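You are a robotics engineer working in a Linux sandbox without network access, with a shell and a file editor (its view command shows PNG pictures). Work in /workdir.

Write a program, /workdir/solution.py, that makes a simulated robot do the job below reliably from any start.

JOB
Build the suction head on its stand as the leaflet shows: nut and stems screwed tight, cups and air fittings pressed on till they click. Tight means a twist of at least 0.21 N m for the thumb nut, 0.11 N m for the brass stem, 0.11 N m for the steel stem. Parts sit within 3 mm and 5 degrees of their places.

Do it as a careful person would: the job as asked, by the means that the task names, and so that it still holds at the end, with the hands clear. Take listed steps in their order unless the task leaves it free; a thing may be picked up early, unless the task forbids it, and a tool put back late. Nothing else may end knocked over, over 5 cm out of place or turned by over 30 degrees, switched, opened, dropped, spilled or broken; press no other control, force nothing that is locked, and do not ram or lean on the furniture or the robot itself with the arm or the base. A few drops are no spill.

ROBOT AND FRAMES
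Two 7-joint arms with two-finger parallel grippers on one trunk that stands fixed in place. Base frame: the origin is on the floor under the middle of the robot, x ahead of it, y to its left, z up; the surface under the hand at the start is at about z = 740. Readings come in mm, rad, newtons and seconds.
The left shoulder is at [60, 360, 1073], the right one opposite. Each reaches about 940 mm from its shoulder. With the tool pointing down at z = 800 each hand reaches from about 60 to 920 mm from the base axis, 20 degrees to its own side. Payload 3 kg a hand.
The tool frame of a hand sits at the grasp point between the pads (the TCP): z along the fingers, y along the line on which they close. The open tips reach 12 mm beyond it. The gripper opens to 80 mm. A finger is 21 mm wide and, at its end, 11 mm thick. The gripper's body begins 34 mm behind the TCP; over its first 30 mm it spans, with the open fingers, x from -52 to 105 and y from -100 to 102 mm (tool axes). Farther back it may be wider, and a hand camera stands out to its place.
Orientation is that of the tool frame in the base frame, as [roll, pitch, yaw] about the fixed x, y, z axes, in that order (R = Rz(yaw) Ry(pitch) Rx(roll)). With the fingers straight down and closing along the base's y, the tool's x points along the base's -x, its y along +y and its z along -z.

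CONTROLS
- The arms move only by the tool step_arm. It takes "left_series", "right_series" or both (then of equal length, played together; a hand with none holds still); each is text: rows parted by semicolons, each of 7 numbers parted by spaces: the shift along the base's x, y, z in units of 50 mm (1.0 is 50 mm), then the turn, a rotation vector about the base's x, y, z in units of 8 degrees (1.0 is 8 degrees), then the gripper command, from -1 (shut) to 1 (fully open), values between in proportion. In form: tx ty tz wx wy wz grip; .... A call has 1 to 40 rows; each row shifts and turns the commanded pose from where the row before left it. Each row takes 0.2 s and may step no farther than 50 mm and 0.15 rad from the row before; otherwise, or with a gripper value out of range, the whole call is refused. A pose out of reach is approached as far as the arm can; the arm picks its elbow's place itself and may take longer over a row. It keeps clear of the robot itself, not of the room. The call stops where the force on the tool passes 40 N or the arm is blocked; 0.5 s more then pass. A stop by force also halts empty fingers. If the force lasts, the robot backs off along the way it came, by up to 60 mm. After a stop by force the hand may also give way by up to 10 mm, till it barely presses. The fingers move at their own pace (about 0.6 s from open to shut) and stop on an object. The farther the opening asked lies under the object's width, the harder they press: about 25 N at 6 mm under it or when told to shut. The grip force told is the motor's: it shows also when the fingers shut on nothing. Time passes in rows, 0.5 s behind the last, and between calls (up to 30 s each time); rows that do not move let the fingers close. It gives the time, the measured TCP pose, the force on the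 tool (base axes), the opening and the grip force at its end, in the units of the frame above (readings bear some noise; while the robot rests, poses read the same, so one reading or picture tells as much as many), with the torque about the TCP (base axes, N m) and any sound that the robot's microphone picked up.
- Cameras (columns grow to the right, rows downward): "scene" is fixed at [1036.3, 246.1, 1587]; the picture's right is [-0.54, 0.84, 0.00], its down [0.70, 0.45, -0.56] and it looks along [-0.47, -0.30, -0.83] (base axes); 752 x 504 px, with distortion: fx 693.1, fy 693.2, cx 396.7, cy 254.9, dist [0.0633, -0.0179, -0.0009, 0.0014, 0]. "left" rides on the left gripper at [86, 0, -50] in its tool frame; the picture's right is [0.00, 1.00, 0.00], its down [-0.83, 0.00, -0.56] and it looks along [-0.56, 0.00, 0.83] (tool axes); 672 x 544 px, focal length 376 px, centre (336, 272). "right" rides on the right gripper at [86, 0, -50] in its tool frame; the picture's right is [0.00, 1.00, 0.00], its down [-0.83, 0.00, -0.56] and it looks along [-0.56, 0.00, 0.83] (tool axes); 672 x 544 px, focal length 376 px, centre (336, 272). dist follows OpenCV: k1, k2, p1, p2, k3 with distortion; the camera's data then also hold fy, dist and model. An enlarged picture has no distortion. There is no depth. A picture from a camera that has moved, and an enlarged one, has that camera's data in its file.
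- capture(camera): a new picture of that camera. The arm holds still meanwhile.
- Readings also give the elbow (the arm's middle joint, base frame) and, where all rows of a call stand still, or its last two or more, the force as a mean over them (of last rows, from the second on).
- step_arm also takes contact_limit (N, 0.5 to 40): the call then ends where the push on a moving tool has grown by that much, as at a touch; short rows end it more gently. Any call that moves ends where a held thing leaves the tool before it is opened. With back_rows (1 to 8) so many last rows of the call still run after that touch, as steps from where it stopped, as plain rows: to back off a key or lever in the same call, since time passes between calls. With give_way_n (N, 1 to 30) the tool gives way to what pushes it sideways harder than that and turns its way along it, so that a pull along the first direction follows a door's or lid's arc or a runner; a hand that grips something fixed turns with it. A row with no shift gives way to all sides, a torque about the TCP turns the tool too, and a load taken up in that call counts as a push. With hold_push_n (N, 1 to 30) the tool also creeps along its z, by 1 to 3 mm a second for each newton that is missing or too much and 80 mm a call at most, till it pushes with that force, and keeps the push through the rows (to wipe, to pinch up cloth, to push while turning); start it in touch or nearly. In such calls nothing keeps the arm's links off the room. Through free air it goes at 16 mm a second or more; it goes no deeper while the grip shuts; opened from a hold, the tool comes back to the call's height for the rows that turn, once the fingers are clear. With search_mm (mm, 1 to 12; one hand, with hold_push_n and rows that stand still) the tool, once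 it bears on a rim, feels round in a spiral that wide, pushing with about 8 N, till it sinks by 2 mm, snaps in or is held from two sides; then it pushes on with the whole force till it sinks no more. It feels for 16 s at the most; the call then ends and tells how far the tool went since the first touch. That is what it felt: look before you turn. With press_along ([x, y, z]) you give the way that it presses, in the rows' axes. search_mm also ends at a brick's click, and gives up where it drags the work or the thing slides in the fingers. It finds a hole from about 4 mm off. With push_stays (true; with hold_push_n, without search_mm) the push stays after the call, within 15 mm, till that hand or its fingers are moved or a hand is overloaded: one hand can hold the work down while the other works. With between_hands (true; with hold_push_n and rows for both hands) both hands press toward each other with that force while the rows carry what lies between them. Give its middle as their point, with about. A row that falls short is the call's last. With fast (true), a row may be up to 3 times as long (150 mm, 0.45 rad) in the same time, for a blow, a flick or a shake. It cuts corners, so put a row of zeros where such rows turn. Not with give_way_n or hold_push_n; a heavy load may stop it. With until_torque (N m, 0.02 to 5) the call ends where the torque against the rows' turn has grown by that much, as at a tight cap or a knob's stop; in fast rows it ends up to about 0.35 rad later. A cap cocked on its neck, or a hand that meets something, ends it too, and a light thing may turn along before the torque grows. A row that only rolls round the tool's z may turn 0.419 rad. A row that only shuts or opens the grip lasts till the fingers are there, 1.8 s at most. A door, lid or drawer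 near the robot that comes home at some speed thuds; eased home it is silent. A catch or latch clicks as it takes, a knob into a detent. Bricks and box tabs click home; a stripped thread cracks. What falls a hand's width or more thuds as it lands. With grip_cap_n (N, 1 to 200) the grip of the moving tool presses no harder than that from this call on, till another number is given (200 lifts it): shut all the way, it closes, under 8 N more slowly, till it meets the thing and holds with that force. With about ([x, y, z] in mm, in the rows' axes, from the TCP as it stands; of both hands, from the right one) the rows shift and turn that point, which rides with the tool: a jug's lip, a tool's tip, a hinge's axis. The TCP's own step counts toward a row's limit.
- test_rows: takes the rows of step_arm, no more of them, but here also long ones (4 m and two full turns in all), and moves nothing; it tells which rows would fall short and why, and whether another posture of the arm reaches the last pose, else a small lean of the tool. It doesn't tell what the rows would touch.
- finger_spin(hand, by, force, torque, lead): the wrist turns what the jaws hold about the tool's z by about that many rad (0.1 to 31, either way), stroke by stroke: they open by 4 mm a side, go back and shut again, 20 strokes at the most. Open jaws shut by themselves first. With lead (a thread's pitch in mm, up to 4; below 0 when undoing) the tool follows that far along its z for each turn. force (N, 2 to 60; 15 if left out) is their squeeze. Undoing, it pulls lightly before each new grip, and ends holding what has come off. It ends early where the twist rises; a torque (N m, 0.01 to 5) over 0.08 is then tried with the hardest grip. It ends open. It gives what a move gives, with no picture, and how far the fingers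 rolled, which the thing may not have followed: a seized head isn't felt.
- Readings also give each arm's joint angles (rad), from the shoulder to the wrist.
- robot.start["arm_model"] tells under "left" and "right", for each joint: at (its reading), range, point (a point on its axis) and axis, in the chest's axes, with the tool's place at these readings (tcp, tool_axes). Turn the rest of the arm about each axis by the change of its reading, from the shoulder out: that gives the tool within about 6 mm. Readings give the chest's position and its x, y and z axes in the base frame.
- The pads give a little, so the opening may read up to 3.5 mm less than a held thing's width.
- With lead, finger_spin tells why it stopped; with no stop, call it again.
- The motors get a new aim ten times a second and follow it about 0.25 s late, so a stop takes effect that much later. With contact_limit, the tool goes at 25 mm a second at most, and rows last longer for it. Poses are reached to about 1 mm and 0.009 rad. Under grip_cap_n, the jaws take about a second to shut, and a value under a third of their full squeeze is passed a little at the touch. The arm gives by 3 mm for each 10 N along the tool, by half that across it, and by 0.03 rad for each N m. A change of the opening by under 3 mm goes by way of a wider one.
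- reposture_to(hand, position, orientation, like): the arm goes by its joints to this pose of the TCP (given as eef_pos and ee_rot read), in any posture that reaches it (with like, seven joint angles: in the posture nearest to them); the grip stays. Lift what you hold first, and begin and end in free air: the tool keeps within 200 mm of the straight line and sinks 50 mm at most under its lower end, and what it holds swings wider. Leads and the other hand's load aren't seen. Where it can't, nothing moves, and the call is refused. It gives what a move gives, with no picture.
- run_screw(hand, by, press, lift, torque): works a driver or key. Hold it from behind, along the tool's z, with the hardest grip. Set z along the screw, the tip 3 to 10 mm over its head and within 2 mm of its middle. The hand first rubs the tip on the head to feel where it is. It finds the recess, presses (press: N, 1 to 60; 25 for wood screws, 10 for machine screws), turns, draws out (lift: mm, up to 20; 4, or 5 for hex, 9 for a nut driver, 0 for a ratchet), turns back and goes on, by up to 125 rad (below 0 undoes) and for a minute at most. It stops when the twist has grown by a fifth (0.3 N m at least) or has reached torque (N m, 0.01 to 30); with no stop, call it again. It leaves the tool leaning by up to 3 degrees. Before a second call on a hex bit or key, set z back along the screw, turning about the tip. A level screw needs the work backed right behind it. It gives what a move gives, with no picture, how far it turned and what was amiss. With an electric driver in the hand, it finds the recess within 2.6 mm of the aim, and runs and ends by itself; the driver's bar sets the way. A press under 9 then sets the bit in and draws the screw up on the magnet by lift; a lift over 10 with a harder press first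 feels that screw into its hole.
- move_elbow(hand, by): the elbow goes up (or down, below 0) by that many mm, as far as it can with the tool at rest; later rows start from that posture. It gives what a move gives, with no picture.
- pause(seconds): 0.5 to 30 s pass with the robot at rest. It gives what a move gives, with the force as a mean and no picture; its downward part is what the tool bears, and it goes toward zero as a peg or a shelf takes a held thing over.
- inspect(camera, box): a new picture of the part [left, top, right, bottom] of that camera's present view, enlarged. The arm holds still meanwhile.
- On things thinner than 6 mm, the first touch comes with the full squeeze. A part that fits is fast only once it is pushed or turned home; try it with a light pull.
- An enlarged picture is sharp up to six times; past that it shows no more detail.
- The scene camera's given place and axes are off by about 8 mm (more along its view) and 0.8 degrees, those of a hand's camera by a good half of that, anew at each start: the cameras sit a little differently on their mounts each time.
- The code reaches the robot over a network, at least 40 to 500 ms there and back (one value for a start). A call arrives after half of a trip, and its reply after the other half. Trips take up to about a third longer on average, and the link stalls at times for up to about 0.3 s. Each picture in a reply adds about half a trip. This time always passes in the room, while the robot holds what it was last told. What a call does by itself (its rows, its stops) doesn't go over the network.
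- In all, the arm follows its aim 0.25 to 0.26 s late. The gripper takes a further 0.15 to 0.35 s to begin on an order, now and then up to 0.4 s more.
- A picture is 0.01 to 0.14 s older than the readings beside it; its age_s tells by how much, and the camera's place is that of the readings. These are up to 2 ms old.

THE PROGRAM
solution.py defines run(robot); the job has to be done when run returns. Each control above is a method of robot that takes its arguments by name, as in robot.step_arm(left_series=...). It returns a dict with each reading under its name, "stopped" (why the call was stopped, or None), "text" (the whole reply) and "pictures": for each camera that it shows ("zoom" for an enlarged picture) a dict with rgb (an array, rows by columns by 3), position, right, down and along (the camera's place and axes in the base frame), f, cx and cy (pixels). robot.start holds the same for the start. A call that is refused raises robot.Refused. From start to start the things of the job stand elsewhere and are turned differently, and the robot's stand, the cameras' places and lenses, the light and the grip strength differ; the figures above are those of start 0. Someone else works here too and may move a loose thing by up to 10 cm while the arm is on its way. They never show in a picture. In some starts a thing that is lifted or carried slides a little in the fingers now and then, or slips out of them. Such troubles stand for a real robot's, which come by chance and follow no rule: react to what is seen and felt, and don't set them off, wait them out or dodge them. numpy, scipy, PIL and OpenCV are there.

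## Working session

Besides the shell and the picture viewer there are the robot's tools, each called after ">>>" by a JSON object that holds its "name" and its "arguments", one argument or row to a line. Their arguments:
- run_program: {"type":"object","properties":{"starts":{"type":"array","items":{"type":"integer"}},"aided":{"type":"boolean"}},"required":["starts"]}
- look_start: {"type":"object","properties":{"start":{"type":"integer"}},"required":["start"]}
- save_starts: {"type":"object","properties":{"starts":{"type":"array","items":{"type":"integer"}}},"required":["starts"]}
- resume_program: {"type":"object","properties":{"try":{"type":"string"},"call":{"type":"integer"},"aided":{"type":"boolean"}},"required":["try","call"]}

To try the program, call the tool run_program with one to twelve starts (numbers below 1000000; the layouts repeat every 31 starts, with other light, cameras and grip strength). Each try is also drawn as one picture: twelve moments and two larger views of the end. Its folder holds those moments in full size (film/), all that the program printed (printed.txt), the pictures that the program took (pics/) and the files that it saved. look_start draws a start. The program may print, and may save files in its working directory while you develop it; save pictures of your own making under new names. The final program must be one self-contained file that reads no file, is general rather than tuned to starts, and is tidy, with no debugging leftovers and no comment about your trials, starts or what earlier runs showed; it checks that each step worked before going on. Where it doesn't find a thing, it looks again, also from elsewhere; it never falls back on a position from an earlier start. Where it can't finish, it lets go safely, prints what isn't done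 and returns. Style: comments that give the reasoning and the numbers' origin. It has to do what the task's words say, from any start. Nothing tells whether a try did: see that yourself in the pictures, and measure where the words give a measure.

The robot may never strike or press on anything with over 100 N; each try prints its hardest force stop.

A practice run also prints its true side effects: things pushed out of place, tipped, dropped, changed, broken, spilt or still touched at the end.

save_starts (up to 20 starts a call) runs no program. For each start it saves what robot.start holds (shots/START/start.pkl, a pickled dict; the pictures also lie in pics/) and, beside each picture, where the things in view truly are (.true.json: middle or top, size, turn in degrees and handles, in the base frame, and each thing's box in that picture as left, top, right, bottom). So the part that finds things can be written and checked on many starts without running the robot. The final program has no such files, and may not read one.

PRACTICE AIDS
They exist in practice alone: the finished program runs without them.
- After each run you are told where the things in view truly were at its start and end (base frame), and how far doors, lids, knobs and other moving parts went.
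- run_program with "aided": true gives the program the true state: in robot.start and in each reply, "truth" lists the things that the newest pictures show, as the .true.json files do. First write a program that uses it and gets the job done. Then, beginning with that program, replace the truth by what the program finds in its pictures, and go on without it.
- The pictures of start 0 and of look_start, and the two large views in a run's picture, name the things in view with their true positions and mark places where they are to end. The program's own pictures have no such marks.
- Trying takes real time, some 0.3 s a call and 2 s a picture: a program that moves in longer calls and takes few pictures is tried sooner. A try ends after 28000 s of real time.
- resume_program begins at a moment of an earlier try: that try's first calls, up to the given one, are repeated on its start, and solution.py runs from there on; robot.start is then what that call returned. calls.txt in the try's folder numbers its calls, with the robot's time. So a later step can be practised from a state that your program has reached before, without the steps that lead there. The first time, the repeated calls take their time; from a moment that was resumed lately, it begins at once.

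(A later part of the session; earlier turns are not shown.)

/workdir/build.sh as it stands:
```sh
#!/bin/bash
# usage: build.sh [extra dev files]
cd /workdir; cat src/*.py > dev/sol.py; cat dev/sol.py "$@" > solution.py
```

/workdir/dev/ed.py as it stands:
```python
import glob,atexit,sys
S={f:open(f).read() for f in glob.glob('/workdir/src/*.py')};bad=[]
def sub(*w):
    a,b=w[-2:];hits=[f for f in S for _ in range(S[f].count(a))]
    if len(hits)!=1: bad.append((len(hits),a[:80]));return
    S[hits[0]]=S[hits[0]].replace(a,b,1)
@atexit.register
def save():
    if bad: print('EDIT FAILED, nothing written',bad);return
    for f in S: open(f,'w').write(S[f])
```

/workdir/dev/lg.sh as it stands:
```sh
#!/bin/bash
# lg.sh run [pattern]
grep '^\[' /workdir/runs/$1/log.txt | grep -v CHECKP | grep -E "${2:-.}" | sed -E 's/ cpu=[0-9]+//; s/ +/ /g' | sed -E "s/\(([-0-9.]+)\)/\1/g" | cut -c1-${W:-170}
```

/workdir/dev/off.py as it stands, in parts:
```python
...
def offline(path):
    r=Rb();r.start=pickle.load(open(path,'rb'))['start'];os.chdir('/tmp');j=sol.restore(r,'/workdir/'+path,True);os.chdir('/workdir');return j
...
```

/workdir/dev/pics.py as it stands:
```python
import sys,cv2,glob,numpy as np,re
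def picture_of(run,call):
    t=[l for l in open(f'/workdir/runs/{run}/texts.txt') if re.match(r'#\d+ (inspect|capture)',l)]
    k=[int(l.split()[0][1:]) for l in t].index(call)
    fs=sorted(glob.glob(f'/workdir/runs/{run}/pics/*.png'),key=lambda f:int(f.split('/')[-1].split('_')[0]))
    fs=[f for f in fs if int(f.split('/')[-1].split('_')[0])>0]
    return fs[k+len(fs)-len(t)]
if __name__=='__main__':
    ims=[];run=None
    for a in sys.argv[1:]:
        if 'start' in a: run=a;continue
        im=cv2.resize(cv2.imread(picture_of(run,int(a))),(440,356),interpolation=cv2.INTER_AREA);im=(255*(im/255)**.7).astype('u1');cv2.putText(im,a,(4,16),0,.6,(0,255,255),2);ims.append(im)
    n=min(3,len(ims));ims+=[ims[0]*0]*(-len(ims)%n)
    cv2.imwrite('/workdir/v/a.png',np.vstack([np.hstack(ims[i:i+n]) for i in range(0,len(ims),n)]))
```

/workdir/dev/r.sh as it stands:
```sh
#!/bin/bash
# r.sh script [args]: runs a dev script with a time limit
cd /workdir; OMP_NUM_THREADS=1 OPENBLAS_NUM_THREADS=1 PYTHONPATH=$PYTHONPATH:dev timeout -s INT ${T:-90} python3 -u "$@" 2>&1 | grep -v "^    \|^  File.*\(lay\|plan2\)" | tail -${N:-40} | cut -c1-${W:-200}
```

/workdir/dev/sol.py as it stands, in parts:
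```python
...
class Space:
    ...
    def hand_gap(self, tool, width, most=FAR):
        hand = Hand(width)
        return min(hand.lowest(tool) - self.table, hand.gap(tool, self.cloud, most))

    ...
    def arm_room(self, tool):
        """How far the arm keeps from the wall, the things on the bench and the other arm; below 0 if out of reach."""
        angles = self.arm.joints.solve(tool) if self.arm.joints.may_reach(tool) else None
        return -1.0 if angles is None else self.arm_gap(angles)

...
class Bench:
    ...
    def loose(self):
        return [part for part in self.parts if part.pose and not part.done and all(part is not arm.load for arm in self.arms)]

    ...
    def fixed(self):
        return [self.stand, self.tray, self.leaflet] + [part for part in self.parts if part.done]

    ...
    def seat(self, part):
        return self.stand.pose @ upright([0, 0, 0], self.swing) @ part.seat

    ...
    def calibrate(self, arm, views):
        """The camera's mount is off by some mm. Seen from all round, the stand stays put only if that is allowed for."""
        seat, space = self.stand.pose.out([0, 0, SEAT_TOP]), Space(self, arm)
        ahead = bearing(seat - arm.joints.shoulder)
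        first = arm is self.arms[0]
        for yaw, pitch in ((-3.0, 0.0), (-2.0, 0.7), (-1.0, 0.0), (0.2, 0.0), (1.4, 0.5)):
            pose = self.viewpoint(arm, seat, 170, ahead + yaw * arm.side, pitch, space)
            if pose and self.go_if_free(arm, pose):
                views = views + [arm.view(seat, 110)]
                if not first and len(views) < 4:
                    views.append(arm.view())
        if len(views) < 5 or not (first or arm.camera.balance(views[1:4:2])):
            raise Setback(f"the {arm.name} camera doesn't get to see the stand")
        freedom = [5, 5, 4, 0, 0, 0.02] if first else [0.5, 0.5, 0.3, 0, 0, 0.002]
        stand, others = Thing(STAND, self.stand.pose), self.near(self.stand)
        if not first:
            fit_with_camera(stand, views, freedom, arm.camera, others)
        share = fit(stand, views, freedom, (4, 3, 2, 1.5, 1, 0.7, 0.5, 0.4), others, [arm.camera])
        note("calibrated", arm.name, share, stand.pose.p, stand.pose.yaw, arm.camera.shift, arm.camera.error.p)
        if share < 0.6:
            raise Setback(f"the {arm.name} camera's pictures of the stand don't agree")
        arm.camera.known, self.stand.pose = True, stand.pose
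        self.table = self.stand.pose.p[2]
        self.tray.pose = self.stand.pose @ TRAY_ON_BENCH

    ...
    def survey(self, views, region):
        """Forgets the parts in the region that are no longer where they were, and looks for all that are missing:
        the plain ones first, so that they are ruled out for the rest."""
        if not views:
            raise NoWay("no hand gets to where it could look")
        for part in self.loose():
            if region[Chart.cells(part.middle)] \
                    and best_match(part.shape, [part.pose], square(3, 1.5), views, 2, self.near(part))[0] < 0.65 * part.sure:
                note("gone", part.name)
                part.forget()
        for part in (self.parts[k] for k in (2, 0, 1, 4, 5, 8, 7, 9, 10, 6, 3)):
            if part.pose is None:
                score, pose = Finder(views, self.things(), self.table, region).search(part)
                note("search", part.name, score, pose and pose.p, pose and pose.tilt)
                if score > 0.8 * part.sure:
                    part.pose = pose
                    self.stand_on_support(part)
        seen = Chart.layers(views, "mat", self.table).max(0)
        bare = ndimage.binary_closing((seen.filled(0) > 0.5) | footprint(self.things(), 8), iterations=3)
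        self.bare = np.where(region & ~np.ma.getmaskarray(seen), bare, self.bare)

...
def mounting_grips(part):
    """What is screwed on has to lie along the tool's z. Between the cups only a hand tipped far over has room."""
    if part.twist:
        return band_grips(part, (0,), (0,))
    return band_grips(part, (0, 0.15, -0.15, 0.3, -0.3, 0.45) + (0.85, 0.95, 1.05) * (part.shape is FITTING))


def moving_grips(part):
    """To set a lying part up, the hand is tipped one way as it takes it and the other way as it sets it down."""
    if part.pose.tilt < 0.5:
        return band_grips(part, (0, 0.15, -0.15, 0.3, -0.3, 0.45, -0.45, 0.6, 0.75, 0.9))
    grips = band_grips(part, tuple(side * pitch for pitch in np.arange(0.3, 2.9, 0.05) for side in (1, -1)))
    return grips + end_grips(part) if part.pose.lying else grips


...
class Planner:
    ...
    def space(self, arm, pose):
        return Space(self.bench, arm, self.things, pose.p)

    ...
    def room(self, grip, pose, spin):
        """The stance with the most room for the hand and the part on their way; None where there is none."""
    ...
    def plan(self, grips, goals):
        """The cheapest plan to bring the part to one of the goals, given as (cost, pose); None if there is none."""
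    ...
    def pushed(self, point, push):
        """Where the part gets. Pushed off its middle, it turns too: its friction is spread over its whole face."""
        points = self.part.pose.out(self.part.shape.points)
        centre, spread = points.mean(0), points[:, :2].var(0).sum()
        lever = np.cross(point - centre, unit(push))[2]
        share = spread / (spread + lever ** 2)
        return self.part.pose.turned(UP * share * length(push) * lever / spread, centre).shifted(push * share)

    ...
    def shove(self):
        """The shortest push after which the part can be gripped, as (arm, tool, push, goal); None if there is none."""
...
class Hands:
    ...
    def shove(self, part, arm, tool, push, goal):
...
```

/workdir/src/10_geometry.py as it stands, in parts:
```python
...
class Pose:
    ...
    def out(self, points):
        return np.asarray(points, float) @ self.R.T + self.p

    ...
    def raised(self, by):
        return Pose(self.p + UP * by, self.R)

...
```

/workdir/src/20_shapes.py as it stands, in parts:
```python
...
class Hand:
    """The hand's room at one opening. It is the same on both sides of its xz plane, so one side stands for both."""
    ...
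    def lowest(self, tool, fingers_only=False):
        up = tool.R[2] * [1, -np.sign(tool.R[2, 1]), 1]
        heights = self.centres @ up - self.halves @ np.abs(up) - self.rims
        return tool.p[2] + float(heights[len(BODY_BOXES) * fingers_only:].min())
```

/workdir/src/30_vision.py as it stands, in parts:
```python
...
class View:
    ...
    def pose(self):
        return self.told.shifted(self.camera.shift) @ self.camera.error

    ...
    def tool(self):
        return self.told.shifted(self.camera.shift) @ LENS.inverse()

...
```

```bash
cd /workdir; cat src/70_hands.py
```

```text
# ---------------------------------------------------------------------------
# Taking, carrying and fitting the parts.
# ---------------------------------------------------------------------------

DOWN = [0, 0, -1]


class Hands:
    """The single moves of the job, each checked by sight and by feel."""

    def __init__(self, bench):
        self.bench = bench

    # Seeing.

    def sight(self, arm, part):
        """Finds a part again, close to where it is thought to be, from where the hand is. Tells how far off that was."""
        views, others = [arm.view(part.middle, 2.2 * part.shape.radius + 20)], self.bench.near(part)
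        if part.shape is ARM:
            views.append(arm.view(part.pose.p, 90))
        turning = 0.1 * bool(part.period or part.pose.tilt > 0.01)
        thing = Thing(part.shape, best_match(part.shape, [part.pose], square(6, 1.5), views, 2, others, True)[1])
        share = fit(thing, views, [3, 3, 0, 0, 0, turning], others=others)
        score = likeness(thing, NO_SHIFT, views, 1, others, True)[0]
        note("sight", part.name, thing.pose.p - part.pose.p, wrap(thing.pose.yaw - part.pose.yaw), share, score)
        # A sheen can take the colour from a part; then its edges have to fit all the better.
        if score < (0.3 if share > 0.8 else 0.6) * part.sure or share < 0.5:
            part.miss()
            raise Setback(f"the {part.name} isn't where it should be")
        off, part.pose = length(thing.middle - part.middle), thing.pose
        return off

    def check_hold(self, arm):
        """Measures how far the part has slid down between the fingers. One picture tells no depth,
        so the part is kept on the plumb line on which it was taken."""
        part = arm.load
        if part.shape is ARM:
            return self.check_long_hold(arm)
        if unit((arm.pose @ LENS).p - part.middle)[2] > 0.95:
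            return None  # from straight above, a slide doesn't show
        view = arm.view(part.middle - 8 * UP, min(110, 2.2 * part.shape.radius + 35))
        pose, slides, found = view.tool @ arm.hold, np.arange(-1.5, 48, 1.5), []
        scores = likeness(Thing(part.shape, pose), -slides[:, None] * UP, [view], 2, past_fingers=True)
        for slide in {0.0, slides[scores.argmax()]}:
            thing = Thing(part.shape, pose.raised(-slide))
            share = fit(thing, [view], [0.03, 0.03, 1.5, 0, 0, 0.03 * bool(part.period)])
            score = likeness(thing, NO_SHIFT, [view], 1, past_fingers=True)[0]
            note("hold", part.name, slide, thing.pose.p - pose.p, wrap(thing.pose.yaw - pose.yaw), share, score, arm.width)
            found.append((share * score * (0.8 if slide else 1), share, thing.pose))
        _, share, pose = max(found, key=lambda match: match[0])
        if share > 0.45:
            arm.hold = view.tool.inverse() @ pose
        if share < 0.3 or length(arm.hold.p - arm.taken.p) > 4:
            raise Setback(f"the {part.name} has slid in the fingers")

    def check_long_hold(self, arm):
        """The tool arm is large enough for one picture to tell its whole pose. As it tapers, the pads
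        meet it at two points only: it may pivot about them, or be squeezed out toward its hub."""
        view, best = arm.view(), (0.0, None)
        pose = view.tool @ arm.hold
        for slide, pivot in itertools.product((0, -5), (0, 0.08, -0.08, 0.16, -0.16)):
            thing = Thing(ARM, pose.turned(pose.R[:, 1] * pivot, view.tool.p + 8 * view.tool.axis).shifted(pose.R[:, 0] * slide))
            share = fit(thing, [view], [4, 1, 3, 0.01, 0.08, 0.02], (4, 3, 2, 1.2, 0.8, 0.5, 0.4), axes=pose.R)
            best = max(best, (share, thing.pose), key=lambda match: match[0])
            if share > 0.8:
                break
        note("hold arm", pose.into(best[1].p), turn_of(pose.R.T @ best[1].R) * 1000, best[0], slide, pivot, arm.width)
        if best[0] > 0.55:
            arm.hold = view.tool.inverse() @ best[1]
            arm.load.pose = arm.pose @ arm.hold
        slid = arm.hold.into([0, 0, 8]) - arm.taken.into([0, 0, 8])
        if best[0] < 0.55 or abs(slid[0]) > 9 or slid[2] > 5.5 or angle_between(arm.hold.axis, arm.taken.axis) > 0.2:
            raise Setback("the tool arm has slid in the fingers")

    def measure_stud(self, arm, hover):
        """The tool arm in the hand hides the stud, so the hand steps to either side. Measured with
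        the same camera as the tool arm, the stud shares its errors. Gives how far it is off."""
        bench, flange, views = self.bench, self.bench.parts[0], []
        for side in (-1, 1):
            if bench.go_if_free(arm, hover.shifted(hover.R[:, 1] * 48 * side)):
                views.append(arm.view(flange.pose.out(UP * 40), 80))
                views[-1].screens.append(Thing(ARM, arm.load.pose))
        thing = Thing(FLANGE, flange.pose)
        share = fit(thing, views, [2, 2, 2 * (len(views) > 1), 0, 0, 0.015], (3, 2, 1.2, 0.8, 0.5, 0.4), bench.near(flange))
        note("stud", flange.pose.into(thing.pose.p), wrap(thing.pose.yaw - flange.pose.yaw), share)
        return (thing.pose.p - flange.pose.p) * (share > 0.45)

    def measure_head(self, arm, spot):
        """Finds the flange on the stand; or the tool arm once it is on, and with it how far the head has swung.
        Gives how far it stands off the stand's middle."""
        bench, swings = self.bench, self.bench.parts[2].done
        guide = bench.parts[2 * swings]
        views, others = [arm.view(spot, 85), arm.view()], bench.near(guide) + [arm.load] * bool(arm.load)
        poses = [bench.seat(guide).turned(UP * (swing - bench.swing)) for swing in np.arange(-5 * swings, 5 * swings + 1) / 100]
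        thing = Thing(guide.shape, best_match(guide.shape, poses, square(1.5, 1.5), views, 1.5, others, True)[1])
        share = fit(thing, views, [1, 1, 0, 0, 0, 0.015 * swings], others=others)
        off = thing.pose.p - bench.seat(guide).p
        note("head", off, bench.swing, wrap(thing.pose.yaw - bench.stand.pose.yaw), share)
        if share < 0.45 or length(off) > 2.5:
            return np.zeros(3)
        bench.swung(wrap(thing.pose.yaw - bench.stand.pose.yaw))
        return off

    # Going in among things, and out again.

    def approach(self, arm, tool, way, height):
        """From free air along a stance's way, to so high over the tool's pose. False if the hand met something."""
        arm.hover, above = tool.p + way, tool.raised(way[2])
        return arm.follow(line(arm.pose, above, 8) + line(above, tool.raised(height), 10), contact_limit=6)

    def withdraw(self, arm):
        """Back the way it came: up, and then out."""
        if arm.hover is not None:
            above = arm.pose.raised(max(0.0, arm.hover[2] - arm.pose.p[2]))
            if not arm.follow(line(arm.pose, above, 12) + line(above, Pose(arm.hover, above.R), 12), contact_limit=15):
                raise Setback(f"the {arm.name} hand is caught")
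            arm.hover = None

    def grasp(self, part, plan):
        """False if the part turns out to stand a little elsewhere, so that the plan has to be made anew."""
        arm, bench, (_, spin, opening, way) = plan.arm, self.bench, plan.take
        tool = plan.grip.tool(part.skewed(plan.skew), spin)
        bench.send(arm, tool, way, opening)
        # Should the part not show from here, the next plan comes from another side.
        bench.blocked.append(tool)
        off = self.sight(arm, part)
        bench.blocked.pop()
        if off > 2.5:
            return False
        pose = part.skewed(plan.skew)
        tool = plan.grip.tool(pose, spin)
        if self.approach(arm, tool, way, 5):
            # On a thin part every millimetre of pad counts, so the fingertips feel for what it lies on.
            arm.lower(tool, -1.2 * plan.grip.thin, 2, contact_limit=3)
        if arm.pose.p[2] > tool.p[2] + 2.5:
            bench.blocked.append(tool)
            part.forget()
            raise Setback(f"the hand met something beside the {part.name}")
        # A part that doesn't stand may be caught on a slope, and the full squeeze would then shoot it away.
        for squeeze, most in ((5, 12), (200, 2.5))[part.pose.tilt < 0.01:]:
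            arm.grip(0, squeeze)
            if arm.stopped:
                # A fingertip has caught on what the part lies on, and that has halted the fingers.
                arm.move(arm.pose.raised(1))
                arm.grip(0, squeeze)
            note("width", arm.width, plan.grip.width, arm.pose.p - tool.p, squeeze)
            # The pads give by up to 3.5 mm (task sheet).
            if not -4 < arm.width - plan.grip.width < most:
                part.forget()
                arm.grip(opening)
                raise Setback(f"the fingers didn't close on the {part.name} as they should")
        # Closing, the pads bring it to their middle and square to them.
        hold, pads = arm.pose.inverse() @ pose, plan.grip.tool(Pose(), spin)
        centre = hold.out(pads.p)
        hold = hold.turned(turn_of(swing(hold.R @ pads.R[:, 1], [0, 1, 0])), centre).shifted(-centre * [0, 1, 0])
        arm.load, arm.hold, arm.taken, arm.plan, arm.origin = part, hold, hold, plan, pose
        part.examined = False
        return True

    def take(self, part, plan):
        if not self.grasp(part, plan):
            return False
        part.clicked = False
        self.withdraw(plan.arm)
        self.check_hold(plan.arm)
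        return True

    def leaving(self, plan, goal):
        """The tool's pose that puts the part, as it is held now, at the goal."""
        return plan.turned(goal) @ plan.arm.hold.inverse()

    def let_go(self, arm, opening):
        arm.load = None
        arm.grip(opening)

    def put_down(self, part, plan):
        """Down till it touches the mat: that holds also if it hangs lower than was thought."""
        arm, tool = plan.arm, self.leaving(plan, plan.goal)
        self.bench.go_over(arm, tool, plan.leave.way)
        if self.approach(arm, tool, plan.leave.way, 5):
            arm.move(tool.raised(-4), 1.5, contact_limit=3)
        note("put down", part.name, arm.pose.p - tool.p, arm.force, bool(arm.stopped))
        self.let_go(arm, plan.leave.opening)
        part.pose = plan.turned(plan.goal).shifted((arm.pose.p - tool.p) * [1, 1, 0])
        self.withdraw(arm)
        if plan.goal.tilt > 0.01:
            # On its side it settles and may roll, so it is looked for anew.
            part.forget()
        else:
            self.sight(arm, part)

    def shove(self, part, arm, tool, push, goal):
        self.bench.send(arm, tool, UP * HOVER, 0.0)
        if self.approach(arm, tool, UP * HOVER, 0):
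            arm.move(tool.shifted(push), 4, contact_limit=8)
            note("shoved", arm.pose.p - tool.p, push, arm.force, arm.stopped)
            arm.move(arm.pose.shifted(-4 * unit(push)))
            arm.hover, part.pose = arm.pose.p + UP * HOVER, goal
        self.bench.blocked.append(tool)
        part.forget()
        self.withdraw(arm)

    # Fitting a part.

    def line_up(self, part, plan):
        """Brings the part over its seat, measures both once more, and gives the seat as this camera sees it."""
        arm, bench, off = plan.arm, self.bench, np.zeros(3)
        bench.go_over(arm, self.leaving(plan, bench.seat(part)), plan.leave.way)
        if part.shape is ARM:
            off = self.measure_stud(arm, arm.pose)
            bench.go_over(arm, self.leaving(plan, bench.seat(part)), plan.leave.way)
        elif part.shape is not FLANGE:
            off = self.measure_head(arm, bench.seat(part).p + UP * part.entry)
        self.check_hold(arm)
        return bench.seat(part).shifted(off)

    def find_stud(self, part, plan, seat):
        """The least push on its hub makes the tool arm pivot in the fingers, so the stud can't be felt for.
        The hub is dipped onto it by 4.5 mm, and a picture tells whether it has stayed behind."""
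        arm = plan.arm
        for _ in range(3):
            hub = arm.hold.p
            arm.lower(self.leaving(plan, seat), part.entry - 4.5, 2, contact_limit=5)
            note("dip", seat.into(part.pose.p), arm.scatter, bool(arm.stopped))
            self.check_hold(arm)
            if length(arm.hold.p - hub) < 1.2:
                return
            arm.move(self.leaving(plan, seat).raised(part.entry + 4), 4, contact_limit=6)
        raise Setback("the tool arm misses the stud")

    def enter(self, arm, part, tool):
        """Lowers the part till it bears. Where that is on a rim or a pin, it is felt round for the way in."""
        def left():
            return 0.0 if part.clicked else arm.pose.p[2] - tool.p[2]

        arm.lower(tool, -2, 3, contact_limit=5)
        note("lower", part.name, arm.pose.p - tool.p, arm.force, bool(arm.stopped))
        for width in (3, 4, 6):
            # A stem that stands on the rim of its hole is only 2 mm short, and would fall once it is let go.
            if left() < part.driven + (0.9 if part.twist and width == 3 else 1.8) or left() > part.entry + 3.5:
                break
            if part.period and left() < part.entry - 4 or part.period and width > 3:
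                # Its holes have to meet two pins: under a light push it is turned to and fro.
                hub = part.pose.p
                arm.follow([arm.pose.turned(UP * 0.07 * np.sin(a), hub) for a in np.arange(1, 17) * np.pi / 8],
                           hold_push_n=4, press_along=DOWN, give_way_n=4)
                note("wiggle", arm.pose.p - tool.p, arm.force, arm.stopped)
            if left() > part.driven + 1.8 or part.twist:
                arm.rest(5, hold_push_n=8, search_mm=width, press_along=DOWN)
                note("search", arm.pose.p - tool.p, arm.force, arm.stopped)
        if left() > part.driven + 1.8:
            raise Setback(f"the {part.name} doesn't go in")

    def screw(self, arm, part, tool):
        """Spins it down, a minute at a time. The light grip for that may slip on a part that is home,
        so each time it is then tried with the hardest grip, for half as much twist again as is asked."""
        arm.load, wide = None, arm.width + 14
        for _ in range(6):
            # M8 has a pitch of 1.25 mm.
            arm.call("finger_spin", hand=arm.name, by=31, force=20, torque=1.5 * part.twist, lead=1.25)
            arm.order = arm.width
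            note("spin", arm.pose.p - tool.p, arm.width, arm.text[arm.text.find("fingers rolled"):].replace("\n", " "))
            if "nothing" in (arm.stopped or ""):
                break
            arm.grip(wide)
            arm.unroll()
            # The strokes let the hand wander. It is put back, and never lower than where the part ends.
            start = Pose([*tool.p[:2], np.clip(arm.pose.p[2] - 1, tool.p[2], tool.p[2] + part.driven)], arm.pose.R)
            arm.move(start)
            arm.grip(0)
            arm.follow([arm.pose.turned(-UP * 0.04 * row) for row in range(1, 21)], until_torque=1.5 * part.twist)
            note("twist", arm.angles, arm.force, arm.width, wrap(arm.pose.yaw - start.yaw), arm.stopped)
            tight = "torque" in (arm.stopped or "")
            arm.grip(wide)
            if tight:
                return
        part.forget()
        arm.grip(wide)
        raise Setback(f"the {part.name} doesn't get tight")

    def press(self, arm, part, tool):
        """Harder and harder till it clicks. If no click is heard, a pull too light to lift the head tells."""
        for push in (12, 20, 30):
            if not part.clicked:
                arm.rest(5, hold_push_n=push, press_along=DOWN)
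                note("press", push, arm.pose.p - tool.p, arm.force, arm.width, arm.stopped, part.clicked)
        if not part.clicked:
            arm.rest(5, hold_push_n=1, press_along=DOWN)
            if arm.move(arm.pose.raised(10), 1, contact_limit=4):
                raise Setback(f"the {part.name} doesn't click")
            part.clicked = True
            arm.move(tool, 1, contact_limit=6)

    def fasten(self, part, plan, tool):
        arm, bench = plan.arm, self.bench
        self.enter(arm, part, tool)
        if part.twist:
            self.screw(arm, part, tool)
        elif part.clicks:
            self.press(arm, part, tool)
        if not part.twist:
            self.let_go(arm, plan.leave.opening)
        part.pose, part.done = bench.seat(part), True
        self.withdraw(arm)
        if not part.clicks:
            self.measure_head(arm, part.pose.p + UP * part.entry)
            self.sight(arm, part)
            part.pose = bench.seat(part)

    def mount(self, part, plan):
        checkpoint(self, "holding " + part.name)
        arm, seat = plan.arm, self.line_up(part, plan)
        tool = self.leaving(plan, seat)
        if not self.approach(arm, tool, plan.leave.way, part.entry + 4) and length((arm.pose.p - tool.p)[:2]) > 4:
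            self.bench.blocked.append(tool)
            raise Setback(f"the hand met something beside the {part.name}'s seat")
        if part.shape is ARM:
            self.find_stud(part, plan, seat)
        self.fasten(part, plan, self.leaving(plan, seat))

    def centre(self, plan):
        """Shuts the fingers round the outer cup where that should be, which swings the head there."""
        arm, cup, (_, spin, opening, way) = plan.arm, self.bench.parts[8], plan.take
        self.bench.send(arm, plan.grip.tool(cup.pose, spin), way, opening)
        self.measure_head(arm, cup.pose.p - 50 * UP)
        if abs(self.bench.swing) < 0.007:
            return True
        tool = plan.grip.tool(self.bench.stand.pose @ cup.seat, spin)
        if self.approach(arm, tool, way, 4) and arm.lower(tool, 0, 2, contact_limit=6):
            arm.grip(0)
            note("centred", arm.pose.p - tool.p, arm.force, arm.width)
            arm.grip(opening)
        self.withdraw(arm)
        return False
```

```bash
cd /workdir; cat src/80_job.py src/40_arm.py
```

```text
# ---------------------------------------------------------------------------
# The job: what to do next, and what to do when a step has failed.
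# ---------------------------------------------------------------------------

class Job:
    SETBACKS = 12  # for each part
    STEPS = 40

    def __init__(self, robot):
        self.bench = Bench(robot)
        self.hands = Hands(self.bench)

    def in_the_way(self, part):
        """A loose part that has to go first: it lies on this one or at its seat, or could not be reached afterward."""
        bench = self.bench
        seated = Thing(part.shape, bench.seat(part))
        zone = footprint([seated], 6)
        for other in bench.loose():
            if other is part:
                continue
            on_it = other.gap(part.cloud) < 2.5 and other.middle[2] > part.cloud[:, 2].min() + 4
            if on_it or zone[Chart.cells(other.cloud)].any():
                return other
            now, then = (Planner(bench, other, bench.fixed() + more) for more in ([], [seated]))
            if not then.can_hold(moving_grips(other), other.pose, 1.5) and now.can_hold(moving_grips(other), other.pose, 1.5):
                return other
        return None

    def hindrances(self, part, grips, goals):
        """The loose parts for which alone there is no plan, the nearest to the hand first."""
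        plan = Planner(self.bench, part, self.bench.fixed()).plan(grips, goals) if self.bench.loose() != [part] else None
        if plan is None:
            return []
        hands = [(plan.grip.tool(pose, stance.spin).shifted(shift), stance.opening)
                 for pose, stance in ((part.skewed(plan.skew), plan.take), (plan.goal, plan.leave))
                 for shift in [0 * UP] + shifts_along(stance.way)]
        gaps = []
        for other in self.bench.loose():
            space = Space(self.bench, plan.arm, [other])
            gap = min(Hand(opening).gap(tool, other.cloud, 5) for tool, opening in hands)
            if other is not part and (gap < 2 or not space.reaches(hands[0][0])):
                gaps.append((gap, other))
        return [other for _, other in sorted(gaps, key=lambda pair: pair[0])]

    def next_places(self, part, waiting):
        """Where a part may go next, as lists of goals, the best list first. A part is stood up where it can,
        and if its turn has come, then at a place from which it can be mounted. Else it is laid on its side."""
        bench, places = self.bench, functools.partial(self.bench.places, part, waiting=waiting)
        if part.pose.tilt < 2.2 or not len(part.topples):
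            if part is bench.next_part():
                planner, seat = Planner(bench, part), [(0.0, bench.seat(part))]
                yield [(cost, place) for cost, place in places() if planner.plan_from(place, mounting_grips(part), seat)]
            yield places()
        if part.pose.tilt > 0.5 and part.leeway > 0.25:
            yield from (places(share * part.leeway) for share in (0.5, 1))
        if part.pose.tilt > 0.5 and len(part.topples):
            # The hand can turn it by little more than a right angle; let go a bit short, it drops on its side.
            for short in (0.0, 0.3, 0.55):
                yield places(part.topples[0] + short) if part.pose.tilt > 2.2 or not short else []

    def set_aside(self, part, waiting=()):
        """Puts a part on a free place in easy reach."""
        bench = self.bench
        if part.pose.tilt > 0.01 and not part.examined:
            return bench.examine(part)
        planner = Planner(bench, part)
        for goals in self.next_places(part, waiting):
            plan = planner.plan(moving_grips(part), goals)
            note("aside", part.name, len(goals), plan and (plan.arm.name, round(plan.cost, 2), plan.grip.local.axis, plan.grip.local.p, plan.goal.p, round(plan.goal.tilt, 2), plan.skew, plan.take[2:]))
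            if plan:
                return self.hands.take(part, plan) and self.hands.put_down(part, plan)
            others = [other for other in self.hindrances(part, moving_grips(part), goals) if other not in waiting]
            if others:
                return self.set_aside(others[0], (*waiting, part))
        shove = None if bench.at_seat(part) else planner.shove()
        note("shove", part.name, shove and (shove[0].name, shove[1].p, shove[1].axis, shove[2]))
        if shove:
            return self.hands.shove(part, *shove)
        others = [other for other in bench.near(part) if other in bench.loose() and other not in waiting]
        if others:
            return self.set_aside(min(others, key=lambda other: other.gap(part.cloud)), (*waiting, part))
        part.forget()
        bench.blocked.clear()
        raise Setback(f"there is no way to grip the {part.name}")

    def advance(self, part):
        """One step toward having the part in its place."""
        bench = self.bench
        for other in bench.parts:
            if other is not part and other.pose is None and other.last_place is not None:
                # A part that has just been lost may lie in the way, or on the place thought to be free.
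                bench.look_round(other.last_place)
                other.last_place = None
        if part.pose is None:
            cover = [other for other in bench.loose() if other.pose.tilt > 0.01]
            return self.set_aside(cover[0]) if cover and part.last_place is None else bench.seek(part)
        if (part.twist or part.clicks) and bench.at_seat(part):
            return self.finish(part)
        other = self.in_the_way(part)
        if other or part.pose.tilt > 0.01:
            return self.set_aside(other, (part,)) if other else self.set_aside(part)
        goals = [(0.0, bench.seat(part))]
        plan = Planner(bench, part).plan(mounting_grips(part), goals)
        note("plan", part.name, plan and (plan.arm.name, round(plan.cost, 2), plan.grip.local.axis, plan.grip.along, plan.grip.local.p, plan.take[2:], plan.leave[2:]))
        if plan is None:
            others = self.hindrances(part, mounting_grips(part), goals)
            self.set_aside(others[0], (part,)) if others else self.set_aside(part)
        elif self.hands.take(part, plan):
            self.hands.mount(part, plan)

    def finish(self, part):
        """A part that is on its thread or in its hole already may be fast there; pulling it would lift the whole head."""
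        seat = self.bench.seat(part)
        part.clicked &= part.pose.p[2] < seat.p[2] + 2.5
        if part.clicked:
            part.pose, part.done = seat, True
            return
        plan = Planner(self.bench, part).plan_from(seat, mounting_grips(part), [(0.0, seat)])
        if plan is None:
            raise Setback(f"there is no way to grip the {part.name} at its seat")
        if self.hands.grasp(part, plan):
            self.hands.fasten(part, plan, plan.arm.pose.raised(seat.p[2] - part.pose.p[2]))

    def recover(self):
        """Gets the hand out and empty: a part that it still holds is set down on a free place, or else where it was."""
        bench, arm = self.bench, self.bench.working
        if arm.load and arm.load.clicked:
            self.hands.let_go(arm, arm.plan.leave.opening)
        self.hands.withdraw(arm)
        if arm.load:
            part, plan = arm.load, arm.plan
            leave = Planner(bench, part).leave(arm, plan.grip, plan.take.spin, bench.places(part, round(plan.goal.tilt, 2)))
            self.hands.put_down(part, Plan(arm, plan.grip, plan.take, *(leave or (plan.take, arm.origin))))

    def persist(self, step, done, aim):
        """Repeats a step till it is done, recovering from each setback."""
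        setbacks, troubled = 0, False
        for _ in range(self.STEPS):
            try:
                if troubled:
                    self.recover()
                troubled = False
                if done():
                    return
                checkpoint(self, "step " + aim)
                step()
            except Setback as setback:
                note("SETBACK", setback)
                setbacks, troubled = setbacks + setback.weight, True
                if setbacks >= self.SETBACKS:
                    raise
        raise Setback(f"there are too many steps to {aim}")

    def centre(self):
        """The play of the pins lets the head's tip swing by about as much as is allowed, so it is left in the middle."""
        bench, cup = self.bench, self.bench.parts[8]
        planner, across = Planner(bench, cup), (0.0, np.pi)
        for grip, arm in itertools.product(mounting_grips(cup), sorted(bench.arms, key=bench.toll)):
            stance = planner.best_stance(arm, grip, cup.pose, across)
            if stance and any(self.hands.centre(Plan(arm, grip, stance, stance, cup.pose)) for _ in range(3)):
                return
            if stance:
                break
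        print(f"The head stays {np.degrees(bench.swing):.1f} degrees off the stand's line.")

    def inspect(self):
        """A last look from three sides at the parts that lie on top. Any that doesn't sit right counts as not done."""
        bench = self.bench
        views = bench.views_of(bench.stand.pose.out([105, 0, 100]), 250, 200)
        for part in bench.parts:
            if part.clicks and views:
                pose = bench.find_at_seat(part, views)
                if pose is None or length(pose.p - part.pose.p) > 3:
                    part.forget()

    def build(self):
        bench, asides = self.bench, itertools.cycle((0, 100, -40))
        self.persist(lambda: bench.first_look(next(asides)), lambda: bench.arms[0].camera.known, "find the stand")
        self.assemble()

    def mount_all(self):
        for part in self.bench.parts:
            self.persist(lambda: self.advance(part), lambda: part.done, f"mount the {part.name}")

    def assemble(self):
        self.mount_all()
        checkpoint(self, "end")
        self.centre()
        self.inspect()
        self.mount_all()

    def stand_back(self):
        """Whatever has happened, the hands end empty and clear."""
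        for step in (self.recover, self.recover, *(functools.partial(self.bench.go_home, arm) for arm in self.bench.arms)):
            try:
                step()
            except Setback as setback:
                print(f"While standing back: {setback}.")


def run(robot):
    job = Job(robot)
    try:
        job.build()
    except Setback as setback:
        print(f"Giving up: {setback}.")
    if job.bench.stand:
        job.stand_back()
    undone = [part.name for part in job.bench.parts if not part.done]
    print("Not done: " + ", ".join(undone) if undone else "The suction head is built.")
# ---------------------------------------------------------------------------
# An arm: what it can reach, and its controls in terms of poses.
# ---------------------------------------------------------------------------

POINTING_DOWN = np.diag([-1.0, 1.0, -1.0])


def tool_axes(yaw, lean=(0, 0, 0)):
    """Fingers down and turned by yaw (at 0 the camera is on the robot's side), then leant by a rotation vector."""
    return turn(lean) @ turn(UP * yaw) @ POINTING_DOWN


def pitched(yaw, pitch=0.0):
    """Fingers down, turned by yaw and tipped about the closing line; above 0 the camera's side rises."""
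    return tool_axes(yaw) @ turn([0, pitch, 0])


def staring(point, distance, axes):
    """The tool's pose at which its camera has a point in the middle of the picture, so far away."""
    return Pose(point - axes @ LENS.out([0, 0, distance]), axes)


def yaw_and_lean(axes):
    lean = swing(-UP, axes[:, 2])
    return bearing((lean.T @ axes @ POINTING_DOWN)[:, 0]), turn_of(lean)


def line(start, end, step, long_way=False):
    """Poses from start to end, one for each row; a row may turn 0.15 rad (task sheet)."""
    (yaw, lean), (end_yaw, end_lean) = yaw_and_lean(start.R), yaw_and_lean(end.R)
    spin = wrap(end_yaw - yaw)
    spin -= 2 * np.pi * np.sign(spin) * long_way
    count = max(1, int(np.ceil(max(length(end.p - start.p) / step, np.hypot(spin, length(end_lean - lean)) / 0.135))))
    return [Pose(start.p + (end.p - start.p) * share, tool_axes(yaw + spin * share, lean + (end_lean - lean) * share))
            for share in np.arange(1, count + 1) / count]


class Joints:
    """The arm's model from robot.start, to tell beforehand whether and how it reaches a pose."""

    # Straighter than this the elbow gains next to no reach, and the arm falls short.
    # A pose is only chosen with some bend to spare, as the elbow may drift on the way there.
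    LEAST_BEND, SPARE_BEND = 0.6, 0.12

    def __init__(self, start, name):
        model = start["arm_model"][name]
        chest = Pose(start["chest position"], np.transpose(start["chest axes"]))
        self.at = np.array(model["at"])
        self.points, self.axes = chest.out(model["point"]), unit(np.array(model["axis"]) @ chest.R.T)
        self.tool = chest @ Pose(model["tcp"], Rotation.from_matrix(np.transpose(model["tool_axes"])).as_matrix())
        self.low, self.high = np.array(model["range"]).T + [[0.08], [-0.08]]
        self.low[3] = self.LEAST_BEND
        self.shoulder = self.points[0]

    def forward(self, angles):
        """The tool's pose, and a point and the axis of each joint."""
        R, p, points, axes = np.eye(3), np.zeros(3), [], []
        for point, axis, angle in zip(self.points, self.axes, angles - self.at):
            points.append(R @ point + p)
            axes.append(R @ axis)
            R = R @ turn(axis * angle)
            p = points[-1] - R @ point
        return Pose(p, R) @ self.tool, np.array(points), np.array(axes)

    def solve(self, pose, angles=None):
        """Joint angles for a pose, with the elbow up, or None.
        From given angles it does as the robot does in one row: the least change, so the elbow drifts."""
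        upright_elbow = angles is None
        low = self.low + self.SPARE_BEND * np.eye(7)[3] * upright_elbow
        if upright_elbow:
            angles = self.at.copy()
            swivel = bearing(pose.p - self.shoulder) - bearing(self.tool.p - self.shoulder)
            angles[0] += swivel * self.axes[0, 2]
            middle = (self.low[6] + self.high[6]) / 2
            spin = yaw_and_lean(pose.R)[0] - yaw_and_lean(self.tool.R)[0] - swivel
            angles[6] = middle + wrap(angles[6] + spin * self.axes[6, 2] - middle)
        for _ in range(25):
            tool, points, axes = self.forward(angles)
            error = np.r_[pose.p - tool.p, 300 * cv2.Rodrigues(pose.R @ tool.R.T)[0].ravel()]
            if length(error) < 1.0:
                return angles
            slopes = np.r_[np.cross(axes, tool.p - points).T, 300 * axes.T]
            inverse = slopes.T @ np.linalg.inv(slopes @ slopes.T + 100 * np.eye(6))
            lift = -0.1 * angles[2] * np.eye(7)[2] * upright_elbow
            step = inverse @ (error - slopes @ lift) + lift
            angles = np.clip(angles + step * min(1, 0.5 / np.abs(step).max()), low, self.high)
        return None

    def body(self, angles):
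        """Balls (centres and radii) that cover the arm from the elbow on, and then the hand."""
        tool, points, axes = self.forward(angles)
        wrist, back, across = points[4], axes[4] * np.sign(axes[4] @ (points[3] - points[4])), axes[5]
        arm = [(wrist + back * along, 66) for along in (0, 80, 160, 240, 320, 384)]
        arm += [(wrist + back * along + across * aside * side, radius) for side in (-1, 1)
                for along, aside, radius in ((0, 100, 57), (70, 85, 52), (140, 50, 55))]
        arm += [(points[3] + axes[3] * side, 66) for side in (-60, 60)] + [(points[2], 66)]
        arm += [(tool.out([0, 0, z]), 52) for z in (-200, -250)]
        hand = [(tool.out(centre), 60) for centre in ([0, -65, -85], [0, 65, -85], [0, 0, -20], [65, 0, -75], [0, 0, -140])]
        return np.array([ball[0] for ball in arm + hand]), np.array([ball[1] for ball in arm + hand]), len(arm)

    def may_reach(self, pose):
        """A quick first test: the wrist's distance from the shoulder (719 mm with the arm straight)."""
        flange = pose.out([0, 0, -207]) - self.shoulder
        along = flange @ pose.axis
        return np.hypot(along, length(flange - along * pose.axis) - 88) < 715


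class Arm:
    def __init__(self, robot, name):
        self.robot, self.name = robot, name
        self.joints, self.camera = Joints(robot.start, name), Camera()
        self.side = np.sign(self.joints.shoulder[1])
        self.order = 80.0  # the opening asked for
        # The part in the hand, where and by which plan it was taken, and its pose in the tool frame: then, and now.
        self.load = self.origin = self.plan = self.taken = self.hold = None
        self.hover = None  # while the hand is among things: the place in free air that it came from
        self.scatter = np.zeros(3)  # how far the tool has come to rest from where it was told to
        self.read(robot.start)

    def read(self, reply):
        self.pose = Pose(reply[self.name + "_eef_pos"],
                         Rotation.from_euler("xyz", reply[self.name + "_ee_rot"]).as_matrix())
        self.width = reply[self.name + "_gripper_width"]
        self.angles = np.array(reply[self.name + "_joint angles"])
        self.force = np.array(reply.get(self.name + "_mean force", reply[self.name + "_contact_force"]))
        self.moment = np.array(reply[self.name + "_moment"])
        self.stopped, self.text = reply["stopped"], reply["text"]
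        if self.load:
            self.load.pose = self.pose @ self.hold

    def ask(self, control, **arguments):
        try:
            reply = getattr(self.robot, control)(**arguments)
        except self.robot.Refused as refusal:
            raise Setback(f"{control} was refused: {refusal}") from refusal
        if self.load and re.search(r"heard:.*(snap|click)", reply["text"]):
            self.load.clicked = True
        return reply

    def call(self, control, **arguments):
        self.read(self.ask(control, **arguments))
        self.scatter = np.zeros(3)
        if self.load and ("left the tool" in (self.stopped or "") or self.width < 3):
            part = self.load
            self.read(self.ask("pause", seconds=1.0))
            if self.width < 3:
                self.load = None
                part.forget()
                self.grip(10)
            raise Setback(f"the {part.name} has slipped")
        return not self.stopped

    def follow(self, poses, **options):
        """Steps through the poses, counted from where the tool is. False if it was stopped on the way."""
        rows = [[*((b.p - a.p) / 50), *(np.degrees(turn_of(b.R @ a.R.T)) / 8), self.order / 40 - 1]
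                for a, b in zip([self.pose] + poses, poses)]
        aim = poses[-1].p - self.scatter
        for first in range(0, len(rows), 40):
            series = "; ".join(" ".join(f"{value:.5f}" for value in row) for row in rows[first:first + 40])
            if not self.call("step_arm", **{self.name + "_series": series}, **options):
                return False
        # Each move ends up to 1 mm off (task sheet), anew each time, while the next one's rows count from the aim.
        # That is known only from earlier readings, so this one corrects it by a third.
        if length(self.pose.p - aim) < 2 and "hold_push_n" not in options:
            self.scatter = (self.pose.p - aim) * 2 / 3
        return True

    def move(self, pose, step=30, **options):
        return self.follow(line(self.pose, pose, step), **options)

    def rest(self, rows=2, **options):
        return self.follow([self.pose] * rows, **options)

    def lower(self, pose, height, step, **options):
        """The last bit, as true as can be: across and then straight down, to so high over a pose.
        The tool isn't turned any more; with a load, it is the load's foot that is brought there."""
        foot = self.hold.p if self.load else np.zeros(3)
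        off = pose.out(foot) - self.pose.out(foot) + self.scatter
        over = self.pose.shifted(off * [1, 1, 0])
        return self.follow([over] + line(over, self.pose.shifted(off).raised(height), step), **options)

    def unroll(self):
        """Turns the tool about the vertical till the wrist is in the middle of its range."""
        roll = ((self.joints.low[6] + self.joints.high[6]) / 2 - self.angles[6]) * self.joints.axes[6, 2]
        rows = int(abs(roll) / 0.14) + 1
        self.follow([self.pose.turned(UP * roll * row / rows) for row in range(1, rows + 1)], contact_limit=10)

    def grip(self, width, most=200):
        """The squeeze is capped at so many N; 200 lifts the cap (task sheet)."""
        self.order = float(np.clip(width, 0, 80))
        self.rest(1, grip_cap_n=most)

    def view(self, point=None, size=None):
        """A picture: all of it, or enlarged to so many mm round a point."""
        if point is None:
            return self.as_view(self.ask("capture", camera=self.name)["pictures"][self.name])
        whole = self.robot.start["pictures"][self.name]
        frame = np.array(whole["rgb"].shape[1::-1])
        local = (self.pose @ LENS @ self.camera.error).into(point)
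        # Past six times an enlarged picture shows no more (task sheet).
        half = frame / 2 * np.clip(size * whole["f"] / local[2] / frame[1], 1 / 6, 0.98)
        centre = np.clip(local[:2] / local[2] * whole["f"] + [whole["cx"], whole["cy"]], half, frame - half)
        return self.as_view(self.enlarged(np.r_[centre - half, centre + half]))

    def enlarged(self, corners):
        return self.ask("inspect", camera=self.name, box=[int(v) for v in corners])["pictures"]["zoom"]

    def panorama(self):
        """The whole view with twice the detail, put together from its four quarters."""
        height, width = np.array(self.robot.start["pictures"][self.name]["rgb"].shape[:2]) // 2
        return self.as_view(mosaic([[self.enlarged([x, y, x + width, y + height]) for x in (0, width)] for y in (0, height)]))

    def as_view(self, picture):
        self.camera.compare(picture["position"], (self.pose @ LENS).p)
        return View(picture, self.camera, fingers(self.pose, self.width))
```

```bash
cd /workdir; cat dev/off.py; cat > dev/f8.py <<'E'
from off import *
j=offline('runs/036_start58/state_107.pkl');b=j.bench;part=b.parts[2];S=Planner(b,part);A=Planner(b,part,b.fixed())
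print(b.table,part.pose.p,part.pose.tilt,[ (p.name,p.pose and round(p.pose.p[2],2)) for p in b.parts])
centre=part.pose.out(part.shape.points.mean(0))
point,way=centre+part.pose.R[:,0]*-30,part.pose.R[:,1]
for s in (1,-1):
  q=S.pushed(point,way*45*s)
  for g in moving_grips(part)[:2]:
    for sp in (0,np.pi):
      t=g.tool(q,sp);sp_=A.space(b.working,q)
      print(s,g.along,sp,round(Hand(g.width+4).lowest(t)-b.table,2),round(sp_.hand_gap(t,g.width+4,2),2),A.room(g,q,sp),[round(A.space(a,q).arm_room(t)) for a in b.arms])
E
dev/r.sh dev/f8.py; dev/lg.sh 036_start58 "calibrated\|stand" | head
```

```text
from util import *
import os,sol
os.chdir('/tmp');exec(open('/workdir/dev/harness.py').read(),vars(sol));os.chdir('/workdir')
sol.note=lambda *w:print(*[f'{x:.3f}' if isinstance(x,(float,np.floating)) else x for x in w]);sol.checkpoint=lambda *a:None
np.set_printoptions(precision=2,suppress=True,linewidth=200)
class Rb:
    Refused=Exception
def offline(path):
    r=Rb();r.start=pickle.load(open(path,'rb'))['start'];os.chdir('/tmp');j=sol.restore(r,'/workdir/'+path,True);os.chdir('/workdir');return j
from pics import picture_of
def views(run,calls,cam,width=80):
    V=[]
    for c in calls:
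        v=View(pic(picture_of(run,c)),cam);v.screens=fingers(v.tool,width);V.append(v)
    return V
740.0535845626002 [ 668.62 -188.57  739.73] 7.817075877549848e-07 [('tool flange', np.float64(770.05)), ('spacer', np.float64(788.05)), ('tool arm', np.float64(739.73)), ('washer', np.float64(739.69))
1 67 0 0.98 -23.29 None [-1, -32]
1 67 3.141592653589793 0.98 -23.29 None [-1, -32]
1 67 0 0.98 -23.29 None [-1, -32]
1 67 3.141592653589793 0.98 -23.29 None [-1, -32]
-1 67 0 0.98 0.98 None [77, 24]
-1 67 3.141592653589793 0.98 0.98 None [77, 24]
-1 67 0 0.98 0.98 None [78, 22]
-1 67 3.141592653589793 0.98 0.98 None [76, 25]
```

```bash
cd /workdir/dev; cat > e.py <<'E'
from ed import *
sub("""        arm.camera.known, self.stand.pose = True, stand.pose
        self.table = self.stand.pose.p[2]
""","""        for part in self.loose():
            part.pose = part.pose.raised(stand.pose.p[2] - self.table)
        arm.camera.known, self.stand.pose, self.table = True, stand.pose, stand.pose.p[2]
""")
E
python3 e.py; cd ..; ./build.sh dev/harness.py; cat > dev/f8.py <<'E'
from off import *
j=offline('runs/036_start58/state_107.pkl');b=j.bench;part=b.parts[2]
for p in b.loose(): p.pose=p.pose.raised(.33)
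import time;t=time.time()
S=Planner(b,part)
print(S.plan(mounting_grips(part),[(0.0,b.seat(part))]),time.time()-t)
s=S.shove();print(s and (s[0].name,s[1].p,s[2]),time.time()-t)
E
dev/r.sh dev/f8.py
```

```text
<sol.Plan object at 0x7f879424fe10> 3.4265599250793457
('left', array([ 644.02, -236.55,  757.63]), array([-9.1, 33.8, -0. ])) 6.314550161361694
```

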